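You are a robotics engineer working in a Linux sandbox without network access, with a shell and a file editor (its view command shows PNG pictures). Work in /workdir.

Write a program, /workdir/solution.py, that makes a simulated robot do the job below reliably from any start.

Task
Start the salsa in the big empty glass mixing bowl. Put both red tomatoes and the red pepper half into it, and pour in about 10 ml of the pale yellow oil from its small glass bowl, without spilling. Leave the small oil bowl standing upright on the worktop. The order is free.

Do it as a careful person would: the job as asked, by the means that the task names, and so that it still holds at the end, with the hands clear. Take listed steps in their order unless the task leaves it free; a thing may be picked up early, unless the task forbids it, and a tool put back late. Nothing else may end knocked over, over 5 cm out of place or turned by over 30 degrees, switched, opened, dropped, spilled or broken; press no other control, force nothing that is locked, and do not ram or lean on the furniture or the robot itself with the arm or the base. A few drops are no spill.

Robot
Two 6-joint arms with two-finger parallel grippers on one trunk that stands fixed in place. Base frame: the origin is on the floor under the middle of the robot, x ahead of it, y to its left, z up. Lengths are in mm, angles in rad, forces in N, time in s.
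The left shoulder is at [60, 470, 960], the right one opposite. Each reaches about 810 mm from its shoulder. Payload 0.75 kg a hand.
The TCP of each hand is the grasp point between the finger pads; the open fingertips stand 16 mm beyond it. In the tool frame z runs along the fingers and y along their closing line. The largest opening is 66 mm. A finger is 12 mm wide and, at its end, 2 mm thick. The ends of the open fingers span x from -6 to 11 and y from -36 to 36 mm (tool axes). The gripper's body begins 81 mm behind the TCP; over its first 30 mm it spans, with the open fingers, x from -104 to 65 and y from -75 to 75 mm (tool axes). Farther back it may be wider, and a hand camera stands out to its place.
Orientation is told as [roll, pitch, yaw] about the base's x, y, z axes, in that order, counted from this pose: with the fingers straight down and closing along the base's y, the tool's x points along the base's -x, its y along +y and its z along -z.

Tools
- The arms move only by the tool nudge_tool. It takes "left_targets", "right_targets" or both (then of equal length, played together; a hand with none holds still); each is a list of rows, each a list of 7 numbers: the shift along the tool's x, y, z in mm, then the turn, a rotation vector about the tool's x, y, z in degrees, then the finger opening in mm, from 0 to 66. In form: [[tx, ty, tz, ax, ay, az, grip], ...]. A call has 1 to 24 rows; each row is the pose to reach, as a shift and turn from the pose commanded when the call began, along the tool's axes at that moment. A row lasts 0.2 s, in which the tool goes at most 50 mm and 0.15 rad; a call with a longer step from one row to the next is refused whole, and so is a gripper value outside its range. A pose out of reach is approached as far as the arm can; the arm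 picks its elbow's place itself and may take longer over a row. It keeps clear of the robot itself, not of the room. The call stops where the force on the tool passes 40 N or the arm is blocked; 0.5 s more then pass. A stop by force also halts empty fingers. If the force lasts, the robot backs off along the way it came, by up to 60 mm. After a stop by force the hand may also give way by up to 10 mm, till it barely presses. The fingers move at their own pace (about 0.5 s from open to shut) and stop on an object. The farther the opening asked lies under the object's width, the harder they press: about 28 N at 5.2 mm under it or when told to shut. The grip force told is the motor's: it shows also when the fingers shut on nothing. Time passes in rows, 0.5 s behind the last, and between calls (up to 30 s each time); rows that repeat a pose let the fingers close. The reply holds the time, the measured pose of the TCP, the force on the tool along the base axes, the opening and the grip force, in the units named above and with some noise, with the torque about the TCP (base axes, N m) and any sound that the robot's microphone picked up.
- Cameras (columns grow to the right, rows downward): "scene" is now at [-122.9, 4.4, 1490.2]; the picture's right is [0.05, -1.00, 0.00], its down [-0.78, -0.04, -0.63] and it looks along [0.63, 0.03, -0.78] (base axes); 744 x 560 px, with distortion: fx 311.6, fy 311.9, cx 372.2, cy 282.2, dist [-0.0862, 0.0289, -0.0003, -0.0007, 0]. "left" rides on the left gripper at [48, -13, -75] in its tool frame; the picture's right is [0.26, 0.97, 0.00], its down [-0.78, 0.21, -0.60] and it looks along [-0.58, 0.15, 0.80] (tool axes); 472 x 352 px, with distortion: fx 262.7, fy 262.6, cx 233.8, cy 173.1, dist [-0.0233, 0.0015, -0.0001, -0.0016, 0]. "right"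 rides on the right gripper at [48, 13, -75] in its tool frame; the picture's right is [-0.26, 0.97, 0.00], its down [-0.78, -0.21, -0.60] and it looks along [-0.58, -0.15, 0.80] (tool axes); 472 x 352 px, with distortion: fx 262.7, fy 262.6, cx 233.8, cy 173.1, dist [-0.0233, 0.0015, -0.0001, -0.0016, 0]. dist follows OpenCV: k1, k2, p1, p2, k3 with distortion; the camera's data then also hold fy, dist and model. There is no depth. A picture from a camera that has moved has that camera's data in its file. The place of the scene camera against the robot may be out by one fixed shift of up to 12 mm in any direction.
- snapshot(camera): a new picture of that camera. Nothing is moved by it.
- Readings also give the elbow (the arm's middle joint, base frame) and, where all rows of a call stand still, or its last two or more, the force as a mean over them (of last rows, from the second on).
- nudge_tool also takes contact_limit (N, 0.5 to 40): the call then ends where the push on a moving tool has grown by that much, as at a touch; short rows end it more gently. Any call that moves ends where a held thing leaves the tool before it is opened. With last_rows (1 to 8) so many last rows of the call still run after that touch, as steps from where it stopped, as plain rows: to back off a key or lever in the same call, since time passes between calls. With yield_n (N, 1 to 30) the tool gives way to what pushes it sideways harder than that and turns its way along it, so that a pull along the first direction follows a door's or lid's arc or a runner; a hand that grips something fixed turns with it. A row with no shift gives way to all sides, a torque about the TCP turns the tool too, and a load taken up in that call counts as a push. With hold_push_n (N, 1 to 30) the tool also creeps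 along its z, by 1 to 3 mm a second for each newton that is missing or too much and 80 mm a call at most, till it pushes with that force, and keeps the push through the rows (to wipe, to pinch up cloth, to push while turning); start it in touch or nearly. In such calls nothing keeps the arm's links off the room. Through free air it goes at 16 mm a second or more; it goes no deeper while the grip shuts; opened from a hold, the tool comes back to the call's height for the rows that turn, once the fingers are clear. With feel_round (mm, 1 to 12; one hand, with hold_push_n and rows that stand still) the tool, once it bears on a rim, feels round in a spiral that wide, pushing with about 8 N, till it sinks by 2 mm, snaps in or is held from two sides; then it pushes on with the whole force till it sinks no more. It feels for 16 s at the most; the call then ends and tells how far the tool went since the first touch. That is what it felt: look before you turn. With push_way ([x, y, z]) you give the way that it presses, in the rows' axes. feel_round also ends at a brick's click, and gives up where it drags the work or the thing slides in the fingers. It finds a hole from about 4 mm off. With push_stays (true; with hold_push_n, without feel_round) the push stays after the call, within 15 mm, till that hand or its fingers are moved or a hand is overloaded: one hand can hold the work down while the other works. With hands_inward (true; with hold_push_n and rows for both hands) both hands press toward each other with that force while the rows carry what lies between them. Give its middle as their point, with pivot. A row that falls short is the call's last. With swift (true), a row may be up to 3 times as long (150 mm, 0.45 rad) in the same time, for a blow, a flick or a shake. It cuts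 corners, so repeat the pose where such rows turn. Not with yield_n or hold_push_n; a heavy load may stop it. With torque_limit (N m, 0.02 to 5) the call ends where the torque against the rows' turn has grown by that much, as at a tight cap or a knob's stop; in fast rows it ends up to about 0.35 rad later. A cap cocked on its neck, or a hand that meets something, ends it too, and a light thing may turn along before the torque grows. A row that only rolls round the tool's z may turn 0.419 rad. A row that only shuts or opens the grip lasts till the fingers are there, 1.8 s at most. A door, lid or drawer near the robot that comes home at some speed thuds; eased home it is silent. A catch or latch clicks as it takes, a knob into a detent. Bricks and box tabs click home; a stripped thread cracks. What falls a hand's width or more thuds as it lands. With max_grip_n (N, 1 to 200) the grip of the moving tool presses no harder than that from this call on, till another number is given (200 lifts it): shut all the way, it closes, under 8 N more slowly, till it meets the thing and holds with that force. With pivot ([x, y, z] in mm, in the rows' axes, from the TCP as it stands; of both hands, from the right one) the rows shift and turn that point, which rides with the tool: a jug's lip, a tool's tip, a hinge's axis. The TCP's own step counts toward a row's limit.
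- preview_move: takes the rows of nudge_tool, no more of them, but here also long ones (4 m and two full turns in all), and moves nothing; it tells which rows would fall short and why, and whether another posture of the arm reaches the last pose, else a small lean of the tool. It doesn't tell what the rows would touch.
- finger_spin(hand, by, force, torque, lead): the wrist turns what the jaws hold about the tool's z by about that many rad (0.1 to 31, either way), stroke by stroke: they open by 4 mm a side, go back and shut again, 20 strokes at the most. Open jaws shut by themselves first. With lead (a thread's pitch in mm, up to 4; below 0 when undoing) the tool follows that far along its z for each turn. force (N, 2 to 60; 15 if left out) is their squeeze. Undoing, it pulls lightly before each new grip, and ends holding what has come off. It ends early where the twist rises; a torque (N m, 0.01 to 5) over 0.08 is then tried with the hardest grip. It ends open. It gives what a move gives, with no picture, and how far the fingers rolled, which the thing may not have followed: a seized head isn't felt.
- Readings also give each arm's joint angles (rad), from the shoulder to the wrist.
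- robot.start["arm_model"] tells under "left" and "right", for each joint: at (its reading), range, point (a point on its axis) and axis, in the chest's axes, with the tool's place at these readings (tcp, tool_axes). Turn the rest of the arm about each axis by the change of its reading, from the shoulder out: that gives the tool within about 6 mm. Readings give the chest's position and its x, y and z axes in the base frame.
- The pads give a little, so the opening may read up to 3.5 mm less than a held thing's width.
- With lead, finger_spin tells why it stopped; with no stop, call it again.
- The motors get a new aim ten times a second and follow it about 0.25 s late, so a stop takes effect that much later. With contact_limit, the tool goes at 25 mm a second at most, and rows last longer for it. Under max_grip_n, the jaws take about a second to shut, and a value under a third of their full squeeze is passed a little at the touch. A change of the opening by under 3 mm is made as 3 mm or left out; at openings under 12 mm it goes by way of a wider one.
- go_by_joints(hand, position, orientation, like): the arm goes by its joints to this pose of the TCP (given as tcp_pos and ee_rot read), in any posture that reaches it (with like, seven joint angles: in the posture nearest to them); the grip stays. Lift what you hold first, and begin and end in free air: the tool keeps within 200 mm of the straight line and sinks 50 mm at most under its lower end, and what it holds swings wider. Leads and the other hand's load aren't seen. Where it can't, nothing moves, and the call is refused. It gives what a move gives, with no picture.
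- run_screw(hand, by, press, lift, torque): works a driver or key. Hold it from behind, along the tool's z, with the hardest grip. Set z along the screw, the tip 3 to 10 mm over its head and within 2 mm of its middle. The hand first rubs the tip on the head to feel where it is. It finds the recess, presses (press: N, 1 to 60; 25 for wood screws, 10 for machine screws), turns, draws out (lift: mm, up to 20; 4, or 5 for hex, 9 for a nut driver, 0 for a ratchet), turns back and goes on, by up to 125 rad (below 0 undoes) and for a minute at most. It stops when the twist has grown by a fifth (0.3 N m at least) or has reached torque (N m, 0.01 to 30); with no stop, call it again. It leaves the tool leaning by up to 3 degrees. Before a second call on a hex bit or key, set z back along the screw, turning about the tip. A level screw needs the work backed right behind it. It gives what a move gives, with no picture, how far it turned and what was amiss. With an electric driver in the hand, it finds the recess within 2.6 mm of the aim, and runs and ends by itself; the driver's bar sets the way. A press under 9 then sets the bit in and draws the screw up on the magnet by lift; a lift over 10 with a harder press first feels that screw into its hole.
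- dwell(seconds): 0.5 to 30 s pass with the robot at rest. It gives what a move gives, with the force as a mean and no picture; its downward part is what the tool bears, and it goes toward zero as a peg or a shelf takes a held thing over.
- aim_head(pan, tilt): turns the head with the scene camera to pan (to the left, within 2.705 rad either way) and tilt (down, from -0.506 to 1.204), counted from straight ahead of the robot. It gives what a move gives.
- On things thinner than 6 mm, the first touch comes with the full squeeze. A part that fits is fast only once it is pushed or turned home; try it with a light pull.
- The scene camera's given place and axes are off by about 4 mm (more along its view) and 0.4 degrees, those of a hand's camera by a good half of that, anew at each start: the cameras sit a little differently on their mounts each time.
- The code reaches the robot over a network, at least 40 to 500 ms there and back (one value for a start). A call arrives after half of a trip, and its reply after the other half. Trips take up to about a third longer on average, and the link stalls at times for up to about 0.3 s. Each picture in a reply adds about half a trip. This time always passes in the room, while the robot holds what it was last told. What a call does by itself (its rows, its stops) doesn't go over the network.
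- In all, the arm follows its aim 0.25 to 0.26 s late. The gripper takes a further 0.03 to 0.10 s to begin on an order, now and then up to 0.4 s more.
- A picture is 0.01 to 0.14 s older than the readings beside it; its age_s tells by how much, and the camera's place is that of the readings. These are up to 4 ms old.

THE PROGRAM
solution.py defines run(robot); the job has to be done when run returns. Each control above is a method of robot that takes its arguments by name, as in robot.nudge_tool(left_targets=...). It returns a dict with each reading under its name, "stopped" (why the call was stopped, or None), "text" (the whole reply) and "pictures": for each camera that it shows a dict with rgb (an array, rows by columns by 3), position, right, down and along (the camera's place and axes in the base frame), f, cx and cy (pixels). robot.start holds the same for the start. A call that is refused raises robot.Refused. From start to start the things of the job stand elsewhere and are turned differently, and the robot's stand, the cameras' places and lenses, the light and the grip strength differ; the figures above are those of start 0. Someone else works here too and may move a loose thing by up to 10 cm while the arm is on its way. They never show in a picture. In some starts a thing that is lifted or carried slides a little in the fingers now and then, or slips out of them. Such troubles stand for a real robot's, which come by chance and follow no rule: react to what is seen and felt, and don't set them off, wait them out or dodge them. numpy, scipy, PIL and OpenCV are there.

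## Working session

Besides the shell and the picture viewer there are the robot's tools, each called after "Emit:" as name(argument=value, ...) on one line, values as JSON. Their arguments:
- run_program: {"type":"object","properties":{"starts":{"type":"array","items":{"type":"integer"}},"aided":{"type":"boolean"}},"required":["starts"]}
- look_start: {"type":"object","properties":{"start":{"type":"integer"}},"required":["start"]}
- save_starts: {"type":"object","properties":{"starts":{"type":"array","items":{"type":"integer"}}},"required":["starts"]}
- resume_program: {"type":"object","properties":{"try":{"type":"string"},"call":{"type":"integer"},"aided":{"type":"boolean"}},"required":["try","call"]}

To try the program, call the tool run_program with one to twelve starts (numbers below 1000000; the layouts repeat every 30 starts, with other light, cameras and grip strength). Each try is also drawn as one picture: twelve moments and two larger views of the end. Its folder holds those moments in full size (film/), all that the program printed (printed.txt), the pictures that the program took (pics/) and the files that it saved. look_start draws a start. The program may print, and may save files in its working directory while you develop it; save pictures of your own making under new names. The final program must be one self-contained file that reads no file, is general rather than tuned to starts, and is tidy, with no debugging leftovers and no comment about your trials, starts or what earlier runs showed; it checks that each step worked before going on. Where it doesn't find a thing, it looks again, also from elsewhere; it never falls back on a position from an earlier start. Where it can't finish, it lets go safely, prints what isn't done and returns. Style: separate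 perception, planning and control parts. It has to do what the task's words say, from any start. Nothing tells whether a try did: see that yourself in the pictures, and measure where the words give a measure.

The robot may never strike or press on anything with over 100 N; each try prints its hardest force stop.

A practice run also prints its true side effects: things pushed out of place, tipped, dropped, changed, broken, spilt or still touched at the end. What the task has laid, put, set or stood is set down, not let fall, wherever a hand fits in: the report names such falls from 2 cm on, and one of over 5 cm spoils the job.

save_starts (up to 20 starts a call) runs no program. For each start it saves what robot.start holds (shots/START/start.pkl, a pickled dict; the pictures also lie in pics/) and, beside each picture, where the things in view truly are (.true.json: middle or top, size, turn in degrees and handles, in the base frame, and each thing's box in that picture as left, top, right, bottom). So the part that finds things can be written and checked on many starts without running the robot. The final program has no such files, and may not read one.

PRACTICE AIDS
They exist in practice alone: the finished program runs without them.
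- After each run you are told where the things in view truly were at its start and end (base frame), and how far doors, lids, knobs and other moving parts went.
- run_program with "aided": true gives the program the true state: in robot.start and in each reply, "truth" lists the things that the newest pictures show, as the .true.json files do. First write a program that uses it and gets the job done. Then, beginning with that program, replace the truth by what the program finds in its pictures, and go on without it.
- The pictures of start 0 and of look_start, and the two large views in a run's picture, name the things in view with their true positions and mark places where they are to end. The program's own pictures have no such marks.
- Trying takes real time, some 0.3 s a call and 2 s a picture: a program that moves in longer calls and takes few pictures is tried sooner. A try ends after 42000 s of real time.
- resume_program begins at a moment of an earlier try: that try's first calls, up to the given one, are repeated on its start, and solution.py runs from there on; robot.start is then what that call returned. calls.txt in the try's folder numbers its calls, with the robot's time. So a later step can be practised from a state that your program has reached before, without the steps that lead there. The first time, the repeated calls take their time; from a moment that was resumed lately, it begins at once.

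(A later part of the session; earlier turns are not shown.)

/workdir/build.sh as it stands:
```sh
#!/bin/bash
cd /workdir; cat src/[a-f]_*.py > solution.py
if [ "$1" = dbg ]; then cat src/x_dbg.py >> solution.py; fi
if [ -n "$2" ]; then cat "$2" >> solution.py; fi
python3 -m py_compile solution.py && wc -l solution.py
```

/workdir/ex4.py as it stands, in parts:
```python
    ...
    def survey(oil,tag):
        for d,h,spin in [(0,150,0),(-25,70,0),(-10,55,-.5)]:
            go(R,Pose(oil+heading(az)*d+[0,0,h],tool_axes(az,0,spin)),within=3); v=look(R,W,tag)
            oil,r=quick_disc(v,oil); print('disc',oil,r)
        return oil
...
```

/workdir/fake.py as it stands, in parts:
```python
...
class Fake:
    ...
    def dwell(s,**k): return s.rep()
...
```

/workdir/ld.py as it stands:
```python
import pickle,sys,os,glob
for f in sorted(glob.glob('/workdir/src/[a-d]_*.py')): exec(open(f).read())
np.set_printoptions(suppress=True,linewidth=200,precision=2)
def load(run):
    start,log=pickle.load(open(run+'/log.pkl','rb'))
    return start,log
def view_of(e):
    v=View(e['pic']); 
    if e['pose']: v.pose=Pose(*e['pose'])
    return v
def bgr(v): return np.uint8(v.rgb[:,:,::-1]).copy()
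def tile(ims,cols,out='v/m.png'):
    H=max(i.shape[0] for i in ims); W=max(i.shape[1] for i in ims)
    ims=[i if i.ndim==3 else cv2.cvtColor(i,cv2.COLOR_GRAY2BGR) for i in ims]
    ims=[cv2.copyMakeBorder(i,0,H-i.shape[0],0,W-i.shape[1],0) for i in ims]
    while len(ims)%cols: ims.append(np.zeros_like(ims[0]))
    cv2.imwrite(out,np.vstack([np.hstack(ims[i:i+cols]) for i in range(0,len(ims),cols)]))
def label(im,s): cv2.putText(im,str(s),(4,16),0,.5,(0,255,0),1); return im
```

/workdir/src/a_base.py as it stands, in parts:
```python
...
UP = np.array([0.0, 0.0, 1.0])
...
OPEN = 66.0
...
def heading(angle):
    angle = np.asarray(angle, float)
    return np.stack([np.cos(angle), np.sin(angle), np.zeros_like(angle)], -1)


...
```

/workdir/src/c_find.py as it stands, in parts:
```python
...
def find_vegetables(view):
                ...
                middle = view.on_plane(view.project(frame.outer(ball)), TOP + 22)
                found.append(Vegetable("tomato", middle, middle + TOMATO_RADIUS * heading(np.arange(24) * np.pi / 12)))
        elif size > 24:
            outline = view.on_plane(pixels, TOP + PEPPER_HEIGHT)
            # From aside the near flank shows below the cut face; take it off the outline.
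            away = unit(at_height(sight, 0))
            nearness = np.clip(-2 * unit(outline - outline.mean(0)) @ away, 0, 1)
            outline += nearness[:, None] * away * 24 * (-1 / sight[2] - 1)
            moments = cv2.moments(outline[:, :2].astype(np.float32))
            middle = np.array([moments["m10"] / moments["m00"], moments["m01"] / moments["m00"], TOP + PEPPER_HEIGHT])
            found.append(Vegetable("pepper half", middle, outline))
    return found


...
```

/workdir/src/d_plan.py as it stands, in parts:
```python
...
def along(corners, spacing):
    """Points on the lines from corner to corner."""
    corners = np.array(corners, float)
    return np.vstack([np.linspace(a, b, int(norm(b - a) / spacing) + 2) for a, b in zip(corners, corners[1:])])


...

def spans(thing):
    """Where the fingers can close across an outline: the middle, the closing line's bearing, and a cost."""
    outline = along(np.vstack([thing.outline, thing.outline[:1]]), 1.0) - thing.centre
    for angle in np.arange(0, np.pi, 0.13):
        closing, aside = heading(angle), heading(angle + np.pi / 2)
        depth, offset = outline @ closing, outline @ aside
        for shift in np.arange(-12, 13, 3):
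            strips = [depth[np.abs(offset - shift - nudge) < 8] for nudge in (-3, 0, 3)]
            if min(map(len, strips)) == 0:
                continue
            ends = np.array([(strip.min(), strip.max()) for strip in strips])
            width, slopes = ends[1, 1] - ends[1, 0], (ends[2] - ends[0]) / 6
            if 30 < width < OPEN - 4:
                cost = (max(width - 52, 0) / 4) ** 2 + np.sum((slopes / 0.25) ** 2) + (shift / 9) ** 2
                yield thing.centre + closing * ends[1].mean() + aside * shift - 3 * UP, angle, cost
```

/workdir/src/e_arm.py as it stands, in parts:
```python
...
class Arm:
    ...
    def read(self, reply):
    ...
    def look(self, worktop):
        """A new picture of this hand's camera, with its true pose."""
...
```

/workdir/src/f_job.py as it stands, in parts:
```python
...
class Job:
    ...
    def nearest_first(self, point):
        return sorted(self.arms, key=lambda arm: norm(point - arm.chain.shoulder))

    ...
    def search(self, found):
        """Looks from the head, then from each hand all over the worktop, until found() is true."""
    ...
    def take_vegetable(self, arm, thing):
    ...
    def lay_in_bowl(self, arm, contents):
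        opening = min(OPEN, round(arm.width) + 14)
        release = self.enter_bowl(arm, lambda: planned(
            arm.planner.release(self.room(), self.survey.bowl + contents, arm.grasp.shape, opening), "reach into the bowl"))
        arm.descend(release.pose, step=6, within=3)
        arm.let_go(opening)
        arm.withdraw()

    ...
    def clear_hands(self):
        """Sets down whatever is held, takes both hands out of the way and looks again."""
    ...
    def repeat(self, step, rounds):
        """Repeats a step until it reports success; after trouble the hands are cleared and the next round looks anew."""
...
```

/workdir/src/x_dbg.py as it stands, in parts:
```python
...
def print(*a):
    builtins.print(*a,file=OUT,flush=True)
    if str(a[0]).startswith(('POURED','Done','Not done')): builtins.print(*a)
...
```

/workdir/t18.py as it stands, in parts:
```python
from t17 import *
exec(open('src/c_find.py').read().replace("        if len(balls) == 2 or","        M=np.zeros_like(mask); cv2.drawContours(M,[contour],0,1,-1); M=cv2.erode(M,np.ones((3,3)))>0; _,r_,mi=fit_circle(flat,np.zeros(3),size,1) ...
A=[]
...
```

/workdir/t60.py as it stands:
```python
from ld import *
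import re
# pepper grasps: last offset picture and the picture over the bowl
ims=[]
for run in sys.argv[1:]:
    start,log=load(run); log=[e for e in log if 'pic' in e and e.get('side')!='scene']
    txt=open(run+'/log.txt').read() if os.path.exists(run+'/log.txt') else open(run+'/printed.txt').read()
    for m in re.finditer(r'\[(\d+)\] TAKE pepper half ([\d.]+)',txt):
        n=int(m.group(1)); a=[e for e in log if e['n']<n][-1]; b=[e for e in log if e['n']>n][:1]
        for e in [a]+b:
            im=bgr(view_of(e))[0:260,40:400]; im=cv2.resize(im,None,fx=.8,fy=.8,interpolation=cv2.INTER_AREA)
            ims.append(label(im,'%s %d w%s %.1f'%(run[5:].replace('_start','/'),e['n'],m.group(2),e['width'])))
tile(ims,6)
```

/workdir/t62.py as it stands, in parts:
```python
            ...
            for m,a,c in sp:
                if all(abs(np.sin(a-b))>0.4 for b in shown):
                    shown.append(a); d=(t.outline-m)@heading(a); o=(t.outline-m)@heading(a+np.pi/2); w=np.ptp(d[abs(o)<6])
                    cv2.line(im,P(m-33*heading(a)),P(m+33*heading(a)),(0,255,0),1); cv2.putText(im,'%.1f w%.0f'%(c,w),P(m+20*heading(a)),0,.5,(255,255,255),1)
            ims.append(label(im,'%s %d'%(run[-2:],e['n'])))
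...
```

View /workdir/v/m.png

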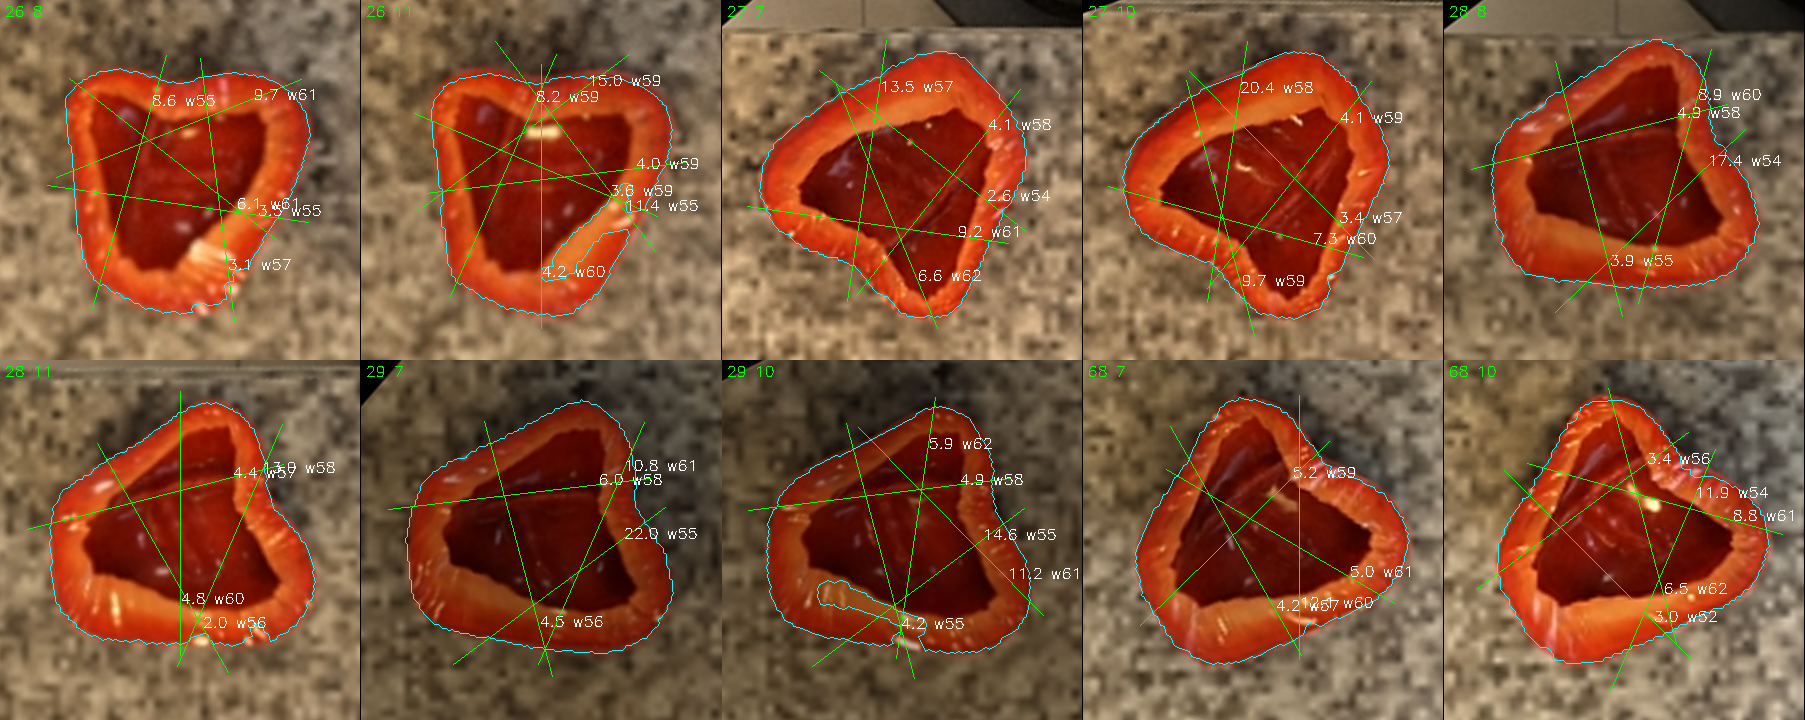

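```bash
cd /workdir; python3 - <<'E'
import re
s=open('src/d_plan.py').read()
i=s.index('def spans(thing):')
s=s[:i]+'''def spans(thing):
    """Where the fingers can close across an outline: the middle, the closing line's bearing, and a cost.

    A thing slides out between flanks that taper, and tips when it is held away from its middle.
    """
    outline = along(np.vstack([thing.outline, thing.outline[:1]]), 1.0) - thing.centre
    for angle in np.arange(0, np.pi, 0.1):
        closing, aside = heading(angle), heading(angle + np.pi / 2)
        depth, offset = outline @ closing, outline @ aside
        for shift in np.arange(-10, 11, 2):
            strips = [depth[np.abs(offset - shift - nudge) < 7] for nudge in (-5, 0, 5)]
            if min(map(len, strips)) == 0:
                continue
            ends = np.array([(strip.min(), strip.max()) for strip in strips])
            width, slopes = ends[1, 1] - ends[1, 0], (ends[2] - ends[0]) / 10
            if 30 < width < OPEN - 4:
                cost = (max(width - 57, 0) / 2.5) ** 2 + (np.ptp(slopes) / 0.2) ** 2 + (slopes.sum() / 0.3) ** 2 + (shift / 5) ** 2
                yield thing.centre + closing * ends[1].mean() + aside * shift - 3 * UP, angle, cost
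'''
open('src/d_plan.py','w').write(s)
s=open('src/c_find.py').read()
s=s.replace("moments = cv2.moments(outline[:, :2].astype(np.float32))","moments = cv2.moments(cv2.convexHull(outline[:, :2].astype(np.float32)))")
open('src/c_find.py','w').write(s)
s=open('t62.py').read()
s=s.replace("if all(abs(np.sin(a-b))>0.4 for b in shown):","if len(shown)<3 and all(abs(np.sin(a-b))>0.5 for b in shown):").replace("(0,255,0),1); cv2.putText","(0,255,0),3 if len(shown)==1 else 1); cv2.putText")
open('t62.py','w').write(s)
E
python3 t62.py $(ls -d runs/076_*)
```

```text
(no output)
```

View /workdir/v/m.png

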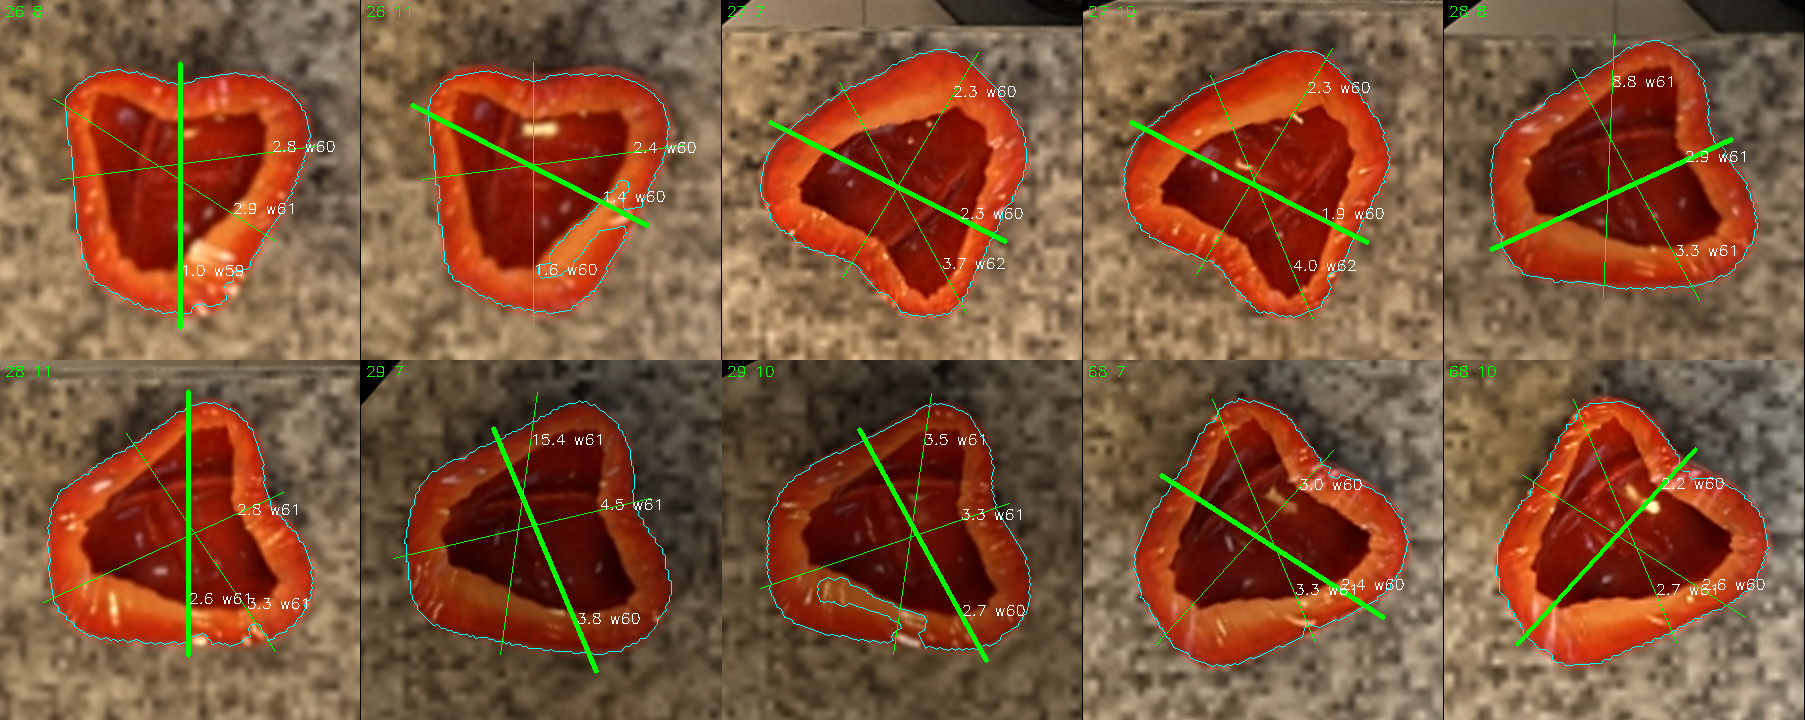

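```bash
cd /workdir; cat > xp.py <<'E'

def _run(robot):
    job=Job(robot)
    job.repeat(job.get_bearings,2)
    for k in range(3):
        things=[t for t in job.survey.vegetables if t.kind!='tomato']
        thing=things[0]
        arm=job.nearest_first(thing.centre)[0]
        try:
            job.take_vegetable(arm,thing)
            w=[arm.width]
            arm.look(job.survey.worktop)
            for _ in range(2):
                arm.read(robot.dwell(seconds=8)); w.append(arm.width)
            arm.look(job.survey.worktop)
            print('POURED widths',arm.held_width,w)
            job.lay_in_bowl(arm,np.zeros((0,3)))
            break
        except Trouble as t:
            print('POURED',t); job.clear_hands()
E
./build.sh dbg xp.py
```

```text
1681 solution.py
```

Emit:
run_program(starts=[68,26,27,28,29,3,10,13])

```text
start 68: the program ran to its end; ended at 60 s after 27 calls; force stops 0; side effects: none; picture: runs/077_start68/film.png
truly, at the start (base frame, mm): tomato middle [399.0, 215.0, 923.0]; glass mixing bowl middle [407.0, 55.0, 949.0], turned 90.0 degrees; tomato middle [461.0, 306.0, 921.0]; red pepper half middle [418.0, -155.0, 916.0], turned -61.0 degrees; oil bowl middle [413.0, -314.0, 919.0], turned 74.0 degrees; speckled worktop top [690.0, 0.0, 900.0], turned -90.0 degrees; teaspoon middle [410.0, 700.0, 907.0], turned -82.0 degrees; pastry brush middle [490.0, 720.0, 906.0], turned -75.0 degrees; kitchen scale middle [490.0, -720.0, 909.0], turned -86.0 degrees; kitchen scale tare button middle [408.0, -781.0, 919.0], slid to -0.0 (shut 0.0, open 2.0)
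truly, at the end (base frame, mm): tomato middle [399.0, 215.0, 923.0]; glass mixing bowl middle [407.0, 55.0, 949.0], turned 90.0 degrees; tomato middle [461.0, 306.0, 921.0]; red pepper half middle [394.0, 79.0, 921.0], turned -8.0 degrees; oil bowl middle [413.0, -314.0, 919.0], turned 74.0 degrees; spring onion middle [681.0, 67.0, 923.0], turned -162.0 degrees; stock cube middle [629.0, -94.0, 923.0], turned -90.0 degrees; teaspoon middle [410.0, 700.0, 907.0], turned -82.0 degrees; pepper bowl middle [637.0, -158.0, 937.0], turned -90.0 degrees; chopping board middle [698.0, -50.0, 909.0], turned -78.0 degrees; paprika bowl middle [696.0, -93.0, 937.0], turned -90.0 degrees; sea bream middle [712.0, 198.0, 920.0]; pastry brush middle [490.0, 720.0, 906.0], turned -75.0 degrees; peeled onion middle [773.0, 19.0, 946.0], turned -90.0 degrees; green pepper half middle [767.0, -45.0, 936.0], turned -148.0 degrees; baking dish middle [745.0, 246.0, 931.0], turned -82.0 degrees
truly, parts that move: kitchen scale tare button slides from 0 (shut) to 2 (open) mm: -0 at the start, -0 to -0 on the way, -0 at the end
POURED widths 55.9 [55.9, 55.9, 55.9]

start 26: the program ran to its end; ended at 64 s after 33 calls; force stops 0; side effects: none; picture: runs/077_start26/film.png
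truly, at the start (base frame, mm): tomato middle [452.0, 254.0, 923.0]; glass mixing bowl middle [494.0, -7.0, 949.0], turned 102.0 degrees; tomato middle [552.0, 197.0, 921.0]; red pepper half middle [451.0, -300.0, 916.0], turned -23.0 degrees; oil bowl middle [614.0, -215.0, 919.0], turned 103.0 degrees; speckled worktop top [840.0, 0.0, 900.0], turned -90.0 degrees; teaspoon middle [560.0, 700.0, 907.0], turned -82.0 degrees
truly, at the end (base frame, mm): tomato middle [452.0, 254.0, 923.0]; glass mixing bowl middle [494.0, -7.0, 949.0], turned 102.0 degrees; tomato middle [552.0, 197.0, 921.0]; red pepper half middle [486.0, 23.0, 922.0], turned -39.0 degrees; oil bowl middle [614.0, -215.0, 919.0], turned 103.0 degrees; speckled worktop top [840.0, 0.0, 900.0], turned -90.0 degrees; pepper bowl middle [787.0, -158.0, 937.0], turned -90.0 degrees; spring onion middle [831.0, 67.0, 923.0], turned -162.0 degrees; spring onion middle [835.0, 44.0, 922.0], turned -159.0 degrees; spring onion middle [847.0, 30.0, 922.0], turned -152.0 degrees; paprika bowl middle [846.0, -93.0, 937.0], turned -90.0 degrees; yellow pepper half middle [857.0, -1.0, 933.0], turned -162.0 degrees; chopping board middle [848.0, -50.0, 909.0], turned -78.0 degrees; teaspoon middle [560.0, 700.0, 907.0], turned -82.0 degrees
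POURED widths 57.9 [57.9, 57.9, 57.9]

start 27: the program ran to its end; ended at 60 s after 27 calls; force stops 0; side effects: none; picture: runs/077_start27/film.png
truly, at the start (base frame, mm): tomato middle [470.0, 243.0, 923.0]; glass mixing bowl middle [413.0, -58.0, 949.0], turned -80.0 degrees; tomato middle [547.0, 240.0, 921.0]; red pepper half middle [347.0, -274.0, 916.0], turned 126.0 degrees; oil bowl middle [481.0, -354.0, 919.0], turned -114.0 degrees; speckled worktop top [740.0, -50.0, 900.0], turned -90.0 degrees; teaspoon middle [460.0, 650.0, 907.0], turned -82.0 degrees; pastry brush middle [540.0, 670.0, 906.0], turned -75.0 degrees
truly, at the end (base frame, mm): tomato middle [470.0, 243.0, 923.0]; glass mixing bowl middle [413.0, -58.0, 949.0], turned -80.0 degrees; tomato middle [547.0, 240.0, 921.0]; red pepper half middle [403.0, -19.0, 923.0], turned -179.0 degrees; oil bowl middle [481.0, -354.0, 919.0], turned -114.0 degrees; teaspoon middle [460.0, 650.0, 907.0], turned -82.0 degrees; pepper bowl middle [687.0, -208.0, 937.0], turned -90.0 degrees; spring onion middle [731.0, 17.0, 923.0], turned -162.0 degrees; spring onion middle [735.0, -6.0, 922.0], turned -159.0 degrees; spring onion middle [747.0, -20.0, 922.0], turned -152.0 degrees; pastry brush middle [540.0, 670.0, 906.0], turned -75.0 degrees; yellow pepper half middle [757.0, -51.0, 933.0], turned -162.0 degrees; chopping board middle [748.0, -100.0, 909.0], turned -78.0 degrees
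truly, parts that move: right middle cupboard door turns from 0 (shut) to 108 (open) degrees: 0 at the start, 0 to 0 on the way, 0 at the end
POURED widths 58.8 [58.8, 58.8, 58.8]

start 28: the program ran to its end; ended at 61 s after 28 calls; force stops 0; side effects: none; picture: runs/077_start28/film.png
truly, at the start (base frame, mm): tomato middle [382.0, 246.0, 923.0]; glass mixing bowl middle [412.0, -38.0, 949.0], turned 28.0 degrees; tomato middle [477.0, 215.0, 921.0]; red pepper half middle [339.0, -320.0, 916.0], turned -88.0 degrees; oil bowl middle [481.0, -351.0, 919.0], turned 61.0 degrees; speckled worktop top [740.0, -50.0, 900.0], turned -90.0 degrees; teaspoon middle [460.0, 650.0, 907.0], turned -82.0 degrees; pastry brush middle [540.0, 670.0, 906.0], turned -75.0 degrees
truly, at the end (base frame, mm): tomato middle [382.0, 246.0, 923.0]; glass mixing bowl middle [412.0, -38.0, 949.0], turned 28.0 degrees; tomato middle [477.0, 215.0, 921.0]; red pepper half middle [399.0, -14.0, 921.0], turned -34.0 degrees; oil bowl middle [481.0, -351.0, 919.0], turned 61.0 degrees; teaspoon middle [460.0, 650.0, 907.0], turned -82.0 degrees; spring onion middle [731.0, 17.0, 923.0], turned -162.0 degrees; spring onion middle [735.0, -6.0, 922.0], turned -159.0 degrees; pepper bowl middle [687.0, -208.0, 937.0], turned -90.0 degrees; spring onion middle [747.0, -20.0, 922.0], turned -152.0 degrees; yellow pepper half middle [757.0, -51.0, 933.0], turned -162.0 degrees; chopping board middle [748.0, -100.0, 909.0], turned -78.0 degrees; paprika bowl middle [746.0, -143.0, 937.0], turned -90.0 degrees; pastry brush middle [540.0, 670.0, 906.0], turned -75.0 degrees; sea bream middle [762.0, 148.0, 920.0]; peeled onion middle [823.0, -31.0, 946.0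], turned -90.0 degrees
truly, parts that move: right middle cupboard door turns from 0 (shut) to 108 (open) degrees: 0 at the start, 0 to 0 on the way, 0 at the end
POURED widths 58.1 [57.0, 57.0, 57.0]

start 29: the program ran to its end; ended at 64 s after 32 calls; force stops 0; side effects: none; picture: runs/077_start29/film.png
truly, at the start (base frame, mm): tomato middle [346.0, 271.0, 923.0]; glass mixing bowl middle [332.0, 60.0, 949.0], turned -178.0 degrees; tomato middle [470.0, 217.0, 921.0]; red pepper half middle [346.0, -219.0, 916.0], turned -93.0 degrees; oil bowl middle [454.0, -116.0, 919.0], turned 81.0 degrees; speckled worktop top [690.0, 50.0, 900.0], turned -90.0 degrees; kitchen scale tare button middle [408.0, -731.0, 919.0], slid to -0.0 (shut 0.0, open 2.0); kitchen scale middle [490.0, -670.0, 909.0], turned -86.0 degrees; teaspoon middle [410.0, 750.0, 907.0], turned -82.0 degrees; pastry brush middle [490.0, 770.0, 906.0], turned -75.0 degrees
truly, at the end (base frame, mm): tomato middle [346.0, 271.0, 923.0]; glass mixing bowl middle [332.0, 60.0, 949.0], turned -178.0 degrees; tomato middle [470.0, 217.0, 921.0]; red pepper half middle [311.0, 88.0, 922.0], turned -141.0 degrees; oil bowl middle [454.0, -116.0, 919.0], turned 81.0 degrees; stock cube middle [629.0, -44.0, 923.0], turned -90.0 degrees; teaspoon middle [410.0, 750.0, 907.0], turned -82.0 degrees; spring onion middle [681.0, 117.0, 923.0], turned -162.0 degrees; spring onion middle [685.0, 94.0, 922.0], turned -159.0 degrees; spring onion middle [697.0, 80.0, 922.0], turned -152.0 degrees; yellow pepper half middle [707.0, 49.0, 933.0], turned -162.0 degrees; chopping board middle [698.0, 0.0, 909.0], turned -78.0 degrees; paprika bowl middle [696.0, -43.0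, 937.0], turned -90.0 degrees; pastry brush middle [490.0, 770.0, 906.0], turned -75.0 degrees
truly, parts that move: kitchen scale tare button slides from 0 (shut) to 2 (open) mm: -0 at the start, -0 to -0 on the way, -0 at the end; right middle cupboard door turns from 0 (shut) to 108 (open) degrees: 0 at the start, 0 to 0 on the way, 0 at the end
POURED widths 58.3 [58.3, 58.3, 58.3]

start 3: the program ran to its end; ended at 61 s after 27 calls; force stops 0; side effects: none; picture: runs/077_start3/film.png
truly, at the start (base frame, mm): tomato middle [614.0, 163.0, 923.0]; glass mixing bowl middle [576.0, -34.0, 949.0], turned 177.0 degrees; tomato middle [714.0, 257.0, 921.0]; red pepper half middle [527.0, -253.0, 916.0], turned -63.0 degrees; oil bowl middle [652.0, -276.0, 919.0], turned 51.0 degrees; speckled worktop top [890.0, 50.0, 900.0], turned -90.0 degrees
truly, at the end (base frame, mm): tomato middle [614.0, 163.0, 923.0]; glass mixing bowl middle [576.0, -34.0, 949.0], turned 177.0 degrees; tomato middle [714.0, 257.0, 921.0]; red pepper half middle [595.0, -12.0, 921.0], turned -60.0 degrees; oil bowl middle [652.0, -276.0, 919.0], turned 51.0 degrees; speckled worktop top [890.0, 50.0, 900.0], turned -90.0 degrees; stock cube middle [829.0, -44.0, 923.0], turned -90.0 degrees; pepper bowl middle [837.0, -108.0, 937.0], turned -90.0 degrees; paprika bowl middle [896.0, -43.0, 937.0], turned -90.0 degrees; spring onion middle [881.0, 117.0, 923.0], turned -162.0 degrees; chopping board middle [898.0, 0.0, 909.0], turned -78.0 degrees; spring onion middle [885.0, 94.0, 922.0], turned -159.0 degrees; spring onion middle [897.0, 80.0, 922.0], turned -152.0 degrees; yellow pepper half middle [907.0, 49.0, 933.0], turned -162.0 degrees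; green pepper half middle [967.0, 5.0, 936.0], turned -148.0 degrees; salt bowl middle [977.0, -73.0, 937.0], turned -90.0 degrees
POURED widths 56.6 [56.6, 56.6, 56.6]

start 10: the program ran to its end; ended at 57 s after 27 calls; force stops 0; side effects: none; picture: runs/077_start10/film.png
truly, at the start (base frame, mm): tomato middle [421.0, 200.0, 923.0]; glass mixing bowl middle [460.0, -30.0, 949.0], turned 5.0 degrees; tomato middle [544.0, 203.0, 921.0]; red pepper half middle [415.0, -296.0, 916.0], turned 7.0 degrees; oil bowl middle [520.0, -236.0, 919.0], turned -91.0 degrees; speckled worktop top [740.0, -50.0, 900.0], turned -90.0 degrees; teaspoon middle [460.0, 650.0, 907.0], turned -82.0 degrees; pastry brush middle [540.0, 670.0, 906.0], turned -75.0 degrees
truly, at the end (base frame, mm): tomato middle [421.0, 200.0, 923.0]; glass mixing bowl middle [460.0, -30.0, 949.0], turned 5.0 degrees; tomato middle [544.0, 203.0, 921.0]; red pepper half middle [457.0, 0.0, 921.0], turned 17.0 degrees; oil bowl middle [520.0, -236.0, 919.0], turned -91.0 degrees; stock cube middle [679.0, -144.0, 923.0], turned -90.0 degrees; spring onion middle [731.0, 17.0, 923.0], turned -162.0 degrees; spring onion middle [735.0, -6.0, 922.0], turned -159.0 degrees; spring onion middle [747.0, -20.0, 922.0], turned -152.0 degrees; yellow pepper half middle [757.0, -51.0, 933.0], turned -162.0 degrees; pepper bowl middle [687.0, -208.0, 937.0], turned -90.0 degrees; chopping board middle [748.0, -100.0, 909.0], turned -78.0 degrees; teaspoon middle [460.0, 650.0, 907.0], turned -82.0 degrees; paprika bowl middle [746.0, -143.0, 937.0], turned -90.0 degrees; sea bream middle [762.0, 148.0, 920.0]; peeled onion middle [823.0, -31.0, 946.0], turned -90.0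 degrees
POURED widths 59.3 [59.3, 59.3, 59.3]

start 13: the program ran to its end; ended at 69 s after 29 calls; force stops 0; side effects: none; picture: runs/077_start13/film.png
truly, at the start (base frame, mm): tomato middle [314.0, 58.0, 923.0]; glass mixing bowl middle [430.0, -100.0, 949.0], turned -90.0 degrees; tomato middle [487.0, 58.0, 921.0]; red pepper half middle [352.0, -326.0, 916.0], turned 78.0 degrees; oil bowl middle [462.0, -347.0, 919.0], turned 151.0 degrees; speckled worktop top [690.0, -100.0, 900.0], turned -90.0 degrees; teaspoon middle [410.0, 600.0, 907.0], turned -82.0 degrees; pastry brush middle [490.0, 620.0, 906.0], turned -75.0 degrees
truly, at the end (base frame, mm): tomato middle [314.0, 58.0, 923.0]; glass mixing bowl middle [430.0, -100.0, 949.0], turned -90.0 degrees; tomato middle [487.0, 58.0, 921.0]; red pepper half middle [422.0, -59.0, 923.0], turned 173.0 degrees; oil bowl middle [462.0, -347.0, 919.0], turned 151.0 degrees; teaspoon middle [410.0, 600.0, 907.0], turned -82.0 degrees; spring onion middle [681.0, -33.0, 923.0], turned -162.0 degrees; pepper bowl middle [637.0, -258.0, 937.0], turned -90.0 degrees; spring onion middle [697.0, -70.0, 922.0], turned -152.0 degrees; chopping board middle [698.0, -150.0, 909.0], turned -78.0 degrees; paprika bowl middle [696.0, -193.0, 937.0], turned -90.0 degrees; pastry brush middle [490.0, 620.0, 906.0], turned -75.0 degrees; sea bream middle [712.0, 98.0, 920.0]; peeled onion middle [773.0, -81.0, 946.0], turned -90.0 degrees; salt bowl middle [777.0, -223.0, 937.0], turned -90.0 degrees; baking dish middle [745.0, 146.0, 931.0], turned -82.0 degrees
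POURED widths 57.8 [57.5, 57.5, 57.5]
```

```bash
cd /workdir; python3 t60.py runs/077_*; grep -h -E "vegetable_shift|TAKE|release|go take_veg" runs/077_*/log.txt | cut -c1-150
```

```text
[9 12s] go take_vegetable r [ 409. -299. 1034.] lean 0.00 sp 121 calls 1 err [ 1.   0.5 -3.6] [-0.3  0.4 -0.2] w 66.0 F 19
[10 14s] go take_vegetable r [ 409. -299.  978.] lean 0.00 sp 152 calls 1 err [-0.9  0.   1.6] [ 0.1 -0.3  0.3] w 66.0 F 8
   vegetable_shift [0. 0. 0.]
[12 17s] go take_vegetable r [ 409. -299.  926.] lean 0.00 sp 173 calls 1 err [0.3 0.6 0.5] [-0.  0.  0.] w 66.0 F 6
   vegetable_shift [-1. -1.  0.]
[14] TAKE pepper half 59.3 4.7
[15 22s] go take_vegetable r [ 409. -299. 1043.] lean 0.00 sp 116 calls 1 err [-0.2  0.7 -0.5] [-0.   0.3  0.2] w 59.3 F 9
   release fall 4 at [-5. 34. 28.]
[10 17s] go take_vegetable r [ 349. -324. 1034.] lean 0.00 sp 184 calls 1 err [ 0.1  1.1 -1. ] [-0.1  0.1  0.4] w 66.0 F 15
[11 19s] go take_vegetable r [ 349. -324.  978.] lean 0.00 sp 218 calls 1 err [-1.3  0.7 -0.7] [-0.1  0.2  0.2] w 66.0 F 7
   vegetable_shift [-2.  2.  0.]
[13 23s] go take_vegetable r [ 347. -322.  926.] lean 0.00 sp 245 calls 1 err [-0.7  1.2  0.1] [-0.1  0.1 -0.3] w 66.0 F 7
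   vegetable_shift [0. 0. 0.]
[15] TAKE pepper half 57.8 4.7
[16 28s] go take_vegetable r [ 347. -322. 1043.] lean 0.00 sp 179 calls 1 err [ 0.3 -0.8  0.5] [-0.1 -0.1  0.1] w 57.5 F 8
   release fall 2 at [-5. 34. 21.]
[10 14s] go take_vegetable r [ 438. -292. 1034.] lean 0.00 sp 95 calls 1 err [ 1.4  1.7 -5.6] [-0.2  0.6 -0.1] w 65.9 F 22
[12 17s] go take_vegetable r [ 438. -292.  978.] lean 0.00 sp 123 calls 2 err [-0.6  0.7  0.1] [-0.   0.1  0.2] w 65.9 F 4
   vegetable_shift [ 1. -1.  0.]
[14 20s] go take_vegetable r [ 439. -293.  926.] lean 0.00 sp 145 calls 1 err [-0.6  0.4  1. ] [ 0.3 -0.1  0.1] w 65.9 F 8
   vegetable_shift [-1. -1.  0.]
[16] TAKE pepper half 57.9 4.3
[17 25s] go take_vegetable r [ 439. -293. 1043.] lean 0.00 sp 90 calls 1 err [-0.8 -1.9 -2.2] [-0.3  0.6 -0.3] w 57.9 F 10
   release fall 2 at [-5. 34. 24.]
[9 12s] go take_vegetable r [ 326. -271. 1034.] lean 0.00 sp 162 calls 1 err [ 0.8  0.3 -3. ] [-0.2  0.5  0.1] w 66.1 F 17
[10 14s] go take_vegetable r [ 326. -271.  978.] lean 0.00 sp 195 calls 1 err [ 0.5 -1.5  1. ] [-0.2 -0.4 -0.1] w 66.1 F 6
   vegetable_shift [-2. -1.  0.]
[12 18s] go take_vegetable r [ 324. -272.  926.] lean 0.00 sp 222 calls 1 err [ 0.3 -0.4  0.3] [ 0.2 -0.3 -0.2] w 66.1 F 5
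   vegetable_shift [-1. -2.  0.]
[14] TAKE pepper half 58.8 4.0
[15 23s] go take_vegetable r [ 324. -272. 1043.] lean 0.00 sp 156 calls 1 err [ 0.4 -0.6 -0.2] [-0.2  0.1 -0.1] w 58.8 F 9
   release fall 2 at [-5. 34. 21.]
[10 15s] go take_vegetable r [ 348. -321. 1034.] lean 0.00 sp 178 calls 1 err [-0.4  1.9 -0.2] [0.1 0.1 0.2] w 66.1 F 14
[11 17s] go take_vegetable r [ 348. -321.  978.] lean 0.00 sp 211 calls 1 err [0.3 1.  0.6] [-0.1 -0.1 -0.1] w 66.1 F 7
   vegetable_shift [-1.  0.  0.]
[13 20s] go take_vegetable r [ 347. -321.  926.] lean 0.00 sp 239 calls 1 err [-0.4 -0.2 -0.1] [-0.   0.2 -0.1] w 66.1 F 6
   vegetable_shift [-1. -1.  0.]
[15] TAKE pepper half 58.1 3.6
[16 26s] go take_vegetable r [ 347. -321. 1043.] lean 0.00 sp 175 calls 1 err [-0.1 -1.3 -1.5] [-0.2  0.1 -0.1] w 57.0 F 9
   release fall 2 at [-5. 34. 22.]
[9 13s] go take_vegetable r [ 359. -211. 1034.] lean 0.00 sp 137 calls 1 err [ 2.   1.3 -3.4] [-0.3  0.3  0.1] w 65.9 F 20
[11 16s] go take_vegetable r [ 359. -211.  978.] lean 0.00 sp 168 calls 2 err [ 0.3 -0.7 -0.5] [ 0.1 -0.  -0.4] w 65.9 F 12
   vegetable_shift [0. 0. 0.]
[17 24s] go take_vegetable r [ 359. -211.  926.] lean 0.00 sp 192 calls 5 err [-0.1  0.4  0.1] [ 0.  -0.2 -0. ] w 65.9 F 6
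   vegetable_shift [ 0. -1.  0.]
[19] TAKE pepper half 58.3 4.4
[20 29s] go take_vegetable r [ 359. -211. 1043.] lean 0.00 sp 134 calls 1 err [-1.5  0.1 -2.6] [-0.2  0.5  0. ] w 58.3 F 10
   release fall 2 at [-22.  26.  25.]
[9 15s] go take_vegetable r [ 502. -261. 1034.] lean 0.00 sp 44 calls 1 err [ 0.3 -0.7  0.3] [-0.6  0.  -0.3] w 66.1 F 26
[10 18s] go take_vegetable r [ 527. -250.  978.] lean 0.00 sp 45 calls 1 err [1.1 1.  1.3] [ 0.3 -0.3  0.1] w 66.1 F 9
   vegetable_shift [ 0. -1.  0.]
[12 21s] go take_vegetable r [ 527. -251.  926.] lean 0.00 sp 65 calls 1 err [ 0.6 -0.1  1.1] [ 0.1 -0.2 -0.2] w 66.1 F 8
   vegetable_shift [-1.  0.  0.]
[14] TAKE pepper half 56.6 9.4
[15 26s] go take_vegetable r [ 498. -265. 1043.] lean 0.00 sp 47 calls 1 err [  0.6   0.7 -12.3] [-0.7  1.5  0.5] w 56.6 F 11
   release fall 15 at [26. 33. 40.]
[9 14s] go take_vegetable r [ 429. -161. 1034.] lean 0.00 sp 50 calls 1 err [ 2.  -0.1 -1.7] [-0.3 -0.4 -0.1] w 66.0 F 22
[10 16s] go take_vegetable r [ 429. -161.  978.] lean 0.00 sp 74 calls 1 err [-0.6  0.9 -0.4] [0.1 0.3 0.1] w 66.0 F 5
   vegetable_shift [-1. -1.  0.]
[12 20s] go take_vegetable r [ 428. -162.  926.] lean 0.00 sp 94 calls 1 err [ 0.7 -0.4  1. ] [-0.1  0.1  0.1] w 66.0 F 7
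   vegetable_shift [-1. -1.  0.]
[14] TAKE pepper half 55.9 4.4
[15 25s] go take_vegetable r [ 428. -162. 1043.] lean 0.00 sp 49 calls 1 err [-0.8 -1.6 -6.4] [-0.8  0.7  0.2] w 55.9 F 18
   release fall 4 at [-9. 41. 26.]
```

View /workdir/v/m.png

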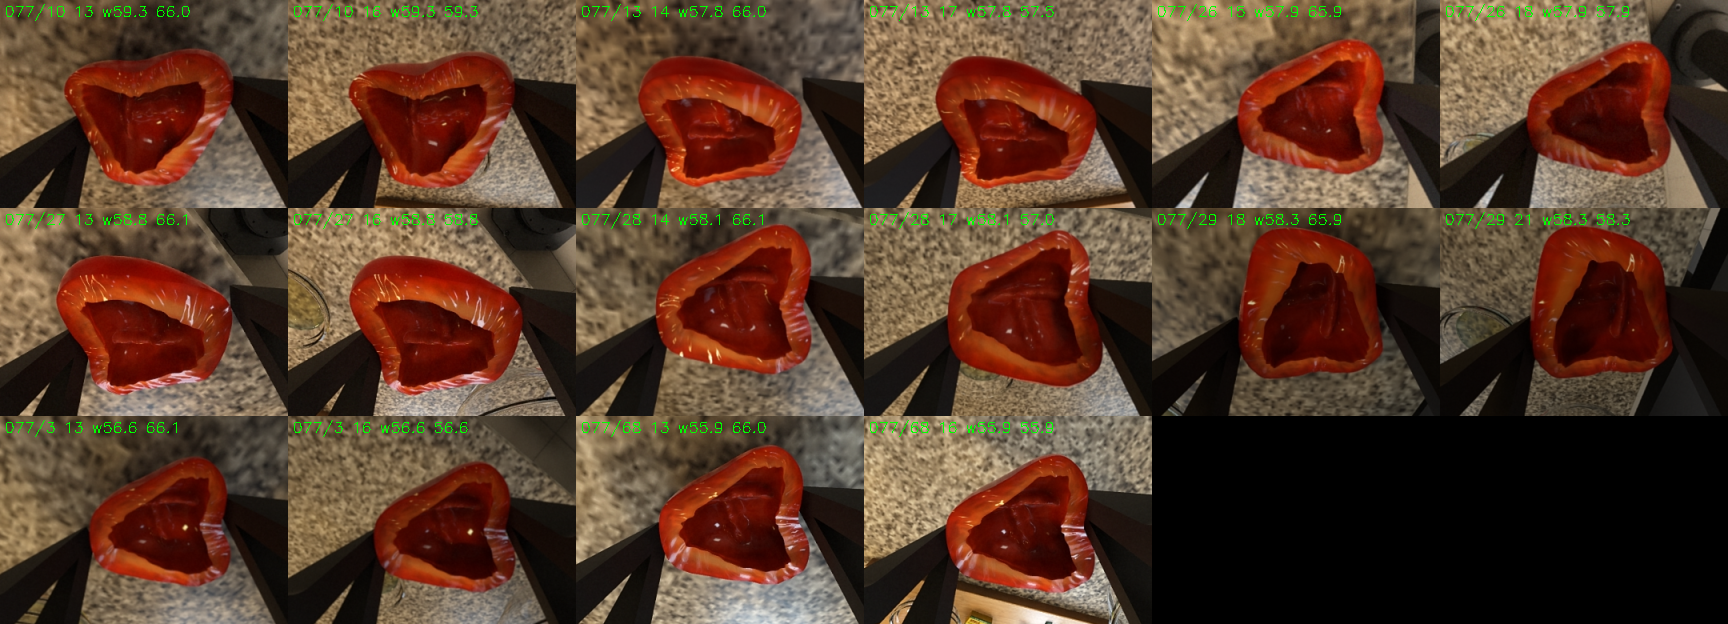

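```bash
cd /workdir; python3 - <<'E'
import glob,re
for f in sorted(glob.glob('runs/06[5-9]_*/log.txt')+glob.glob('runs/07[0-4]_*/log.txt')):
    t=open(f).read()
    p=re.findall(r'PEAK ([\d.]+)',t); m=re.search(r'POURED (\[.*?\]) (\[.*?\])',t)
    if m: 
        v=eval(m.group(1)); print(f[5:16],p,v,m.group(2),'poured',[round(v[0]-x,1) for x in v[1:]])
E
```

```text
068_start52 ['44.3'] [29.1, 20.7] [28.5, 28.8] poured [8.4]
068_start61 ['44.6', '46.3'] [28.6, 22.3, 16.5] [28.7, 28.7] poured [6.3, 12.1]
068_start63 ['45.5'] [28.1, 18.8] [27.2, 27.2] poured [9.3]
068_start66 ['45.0'] [28.0, 19.7] [28.7, 28.7] poured [8.3]
068_start69 ['44.2', '45.2'] [29.5, 22.0, 18.4] [28.8, 28.9] poured [7.5, 11.1]
068_start73 ['44.8'] [28.8, 18.5] [28.6, 28.0] poured [10.3]
071_start60 ['46.2'] [28.4, 16.7] [28.5, 27.9] poured [11.7]
071_start62 ['46.8'] [28.4, 16.1] [28.7, 26.0] poured [12.3]
071_start64 ['46.3'] [27.9, 27.9, 27.6, 16.7] [28.3] poured [0.0, 0.3, 11.2]
071_start67 ['46.1'] [29.0, 17.1] [28.9, 28.3] poured [11.9]
071_start75 ['45.9'] [28.6, 16.4] [28.6, 28.3] poured [12.2]
071_start76 ['46.1'] [28.7, 18.2] [28.2, 27.8] poured [10.5]
071_start80 ['46.8'] [27.2, 15.7] [27.7, 28.0] poured [11.5]
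071_start81 ['45.9'] [28.2, 16.7] [28.1, 28.0] poured [11.5]
074_start65 ['44.6'] [29.6, 20.4] [29.6, 29.5] poured [9.2]
074_start68 ['45.0'] [28.8, 19.8] [28.9, 28.7] poured [9.0]
074_start70 ['44.9'] [29.2, 20.4] [28.9, 29.0] poured [8.8]
074_start71 ['44.8'] [28.8, 19.5] [29.2, 29.9] poured [9.3]
074_start72 ['44.7'] [29.0, 20.8] [29.4, 29.5] poured [8.2]
074_start74 ['45.7', '46.0'] [29.0, 21.7, 17.8] [28.6, 28.3] poured [7.3, 11.2]
074_start77 ['46.2'] [27.7, 18.5] [27.6, 27.9] poured [9.2]
074_start78 ['45.0', '46.7'] [28.7, 23.3, 17.1] [29.4, 29.0] poured [5.4, 11.6]
074_start79 ['45.4'] [28.3, 18.5] [28.9, 28.3] poured [9.8]
074_start83 ['45.5'] [27.9, 18.3] [28.7, 28.9] poured [9.6]
074_start84 ['45.4'] [27.8, 18.3] [28.7, 28.8] poured [9.5]
074_start85 ['45.9'] [28.0, 19.9] [27.8, 28.1] poured [8.1]
```

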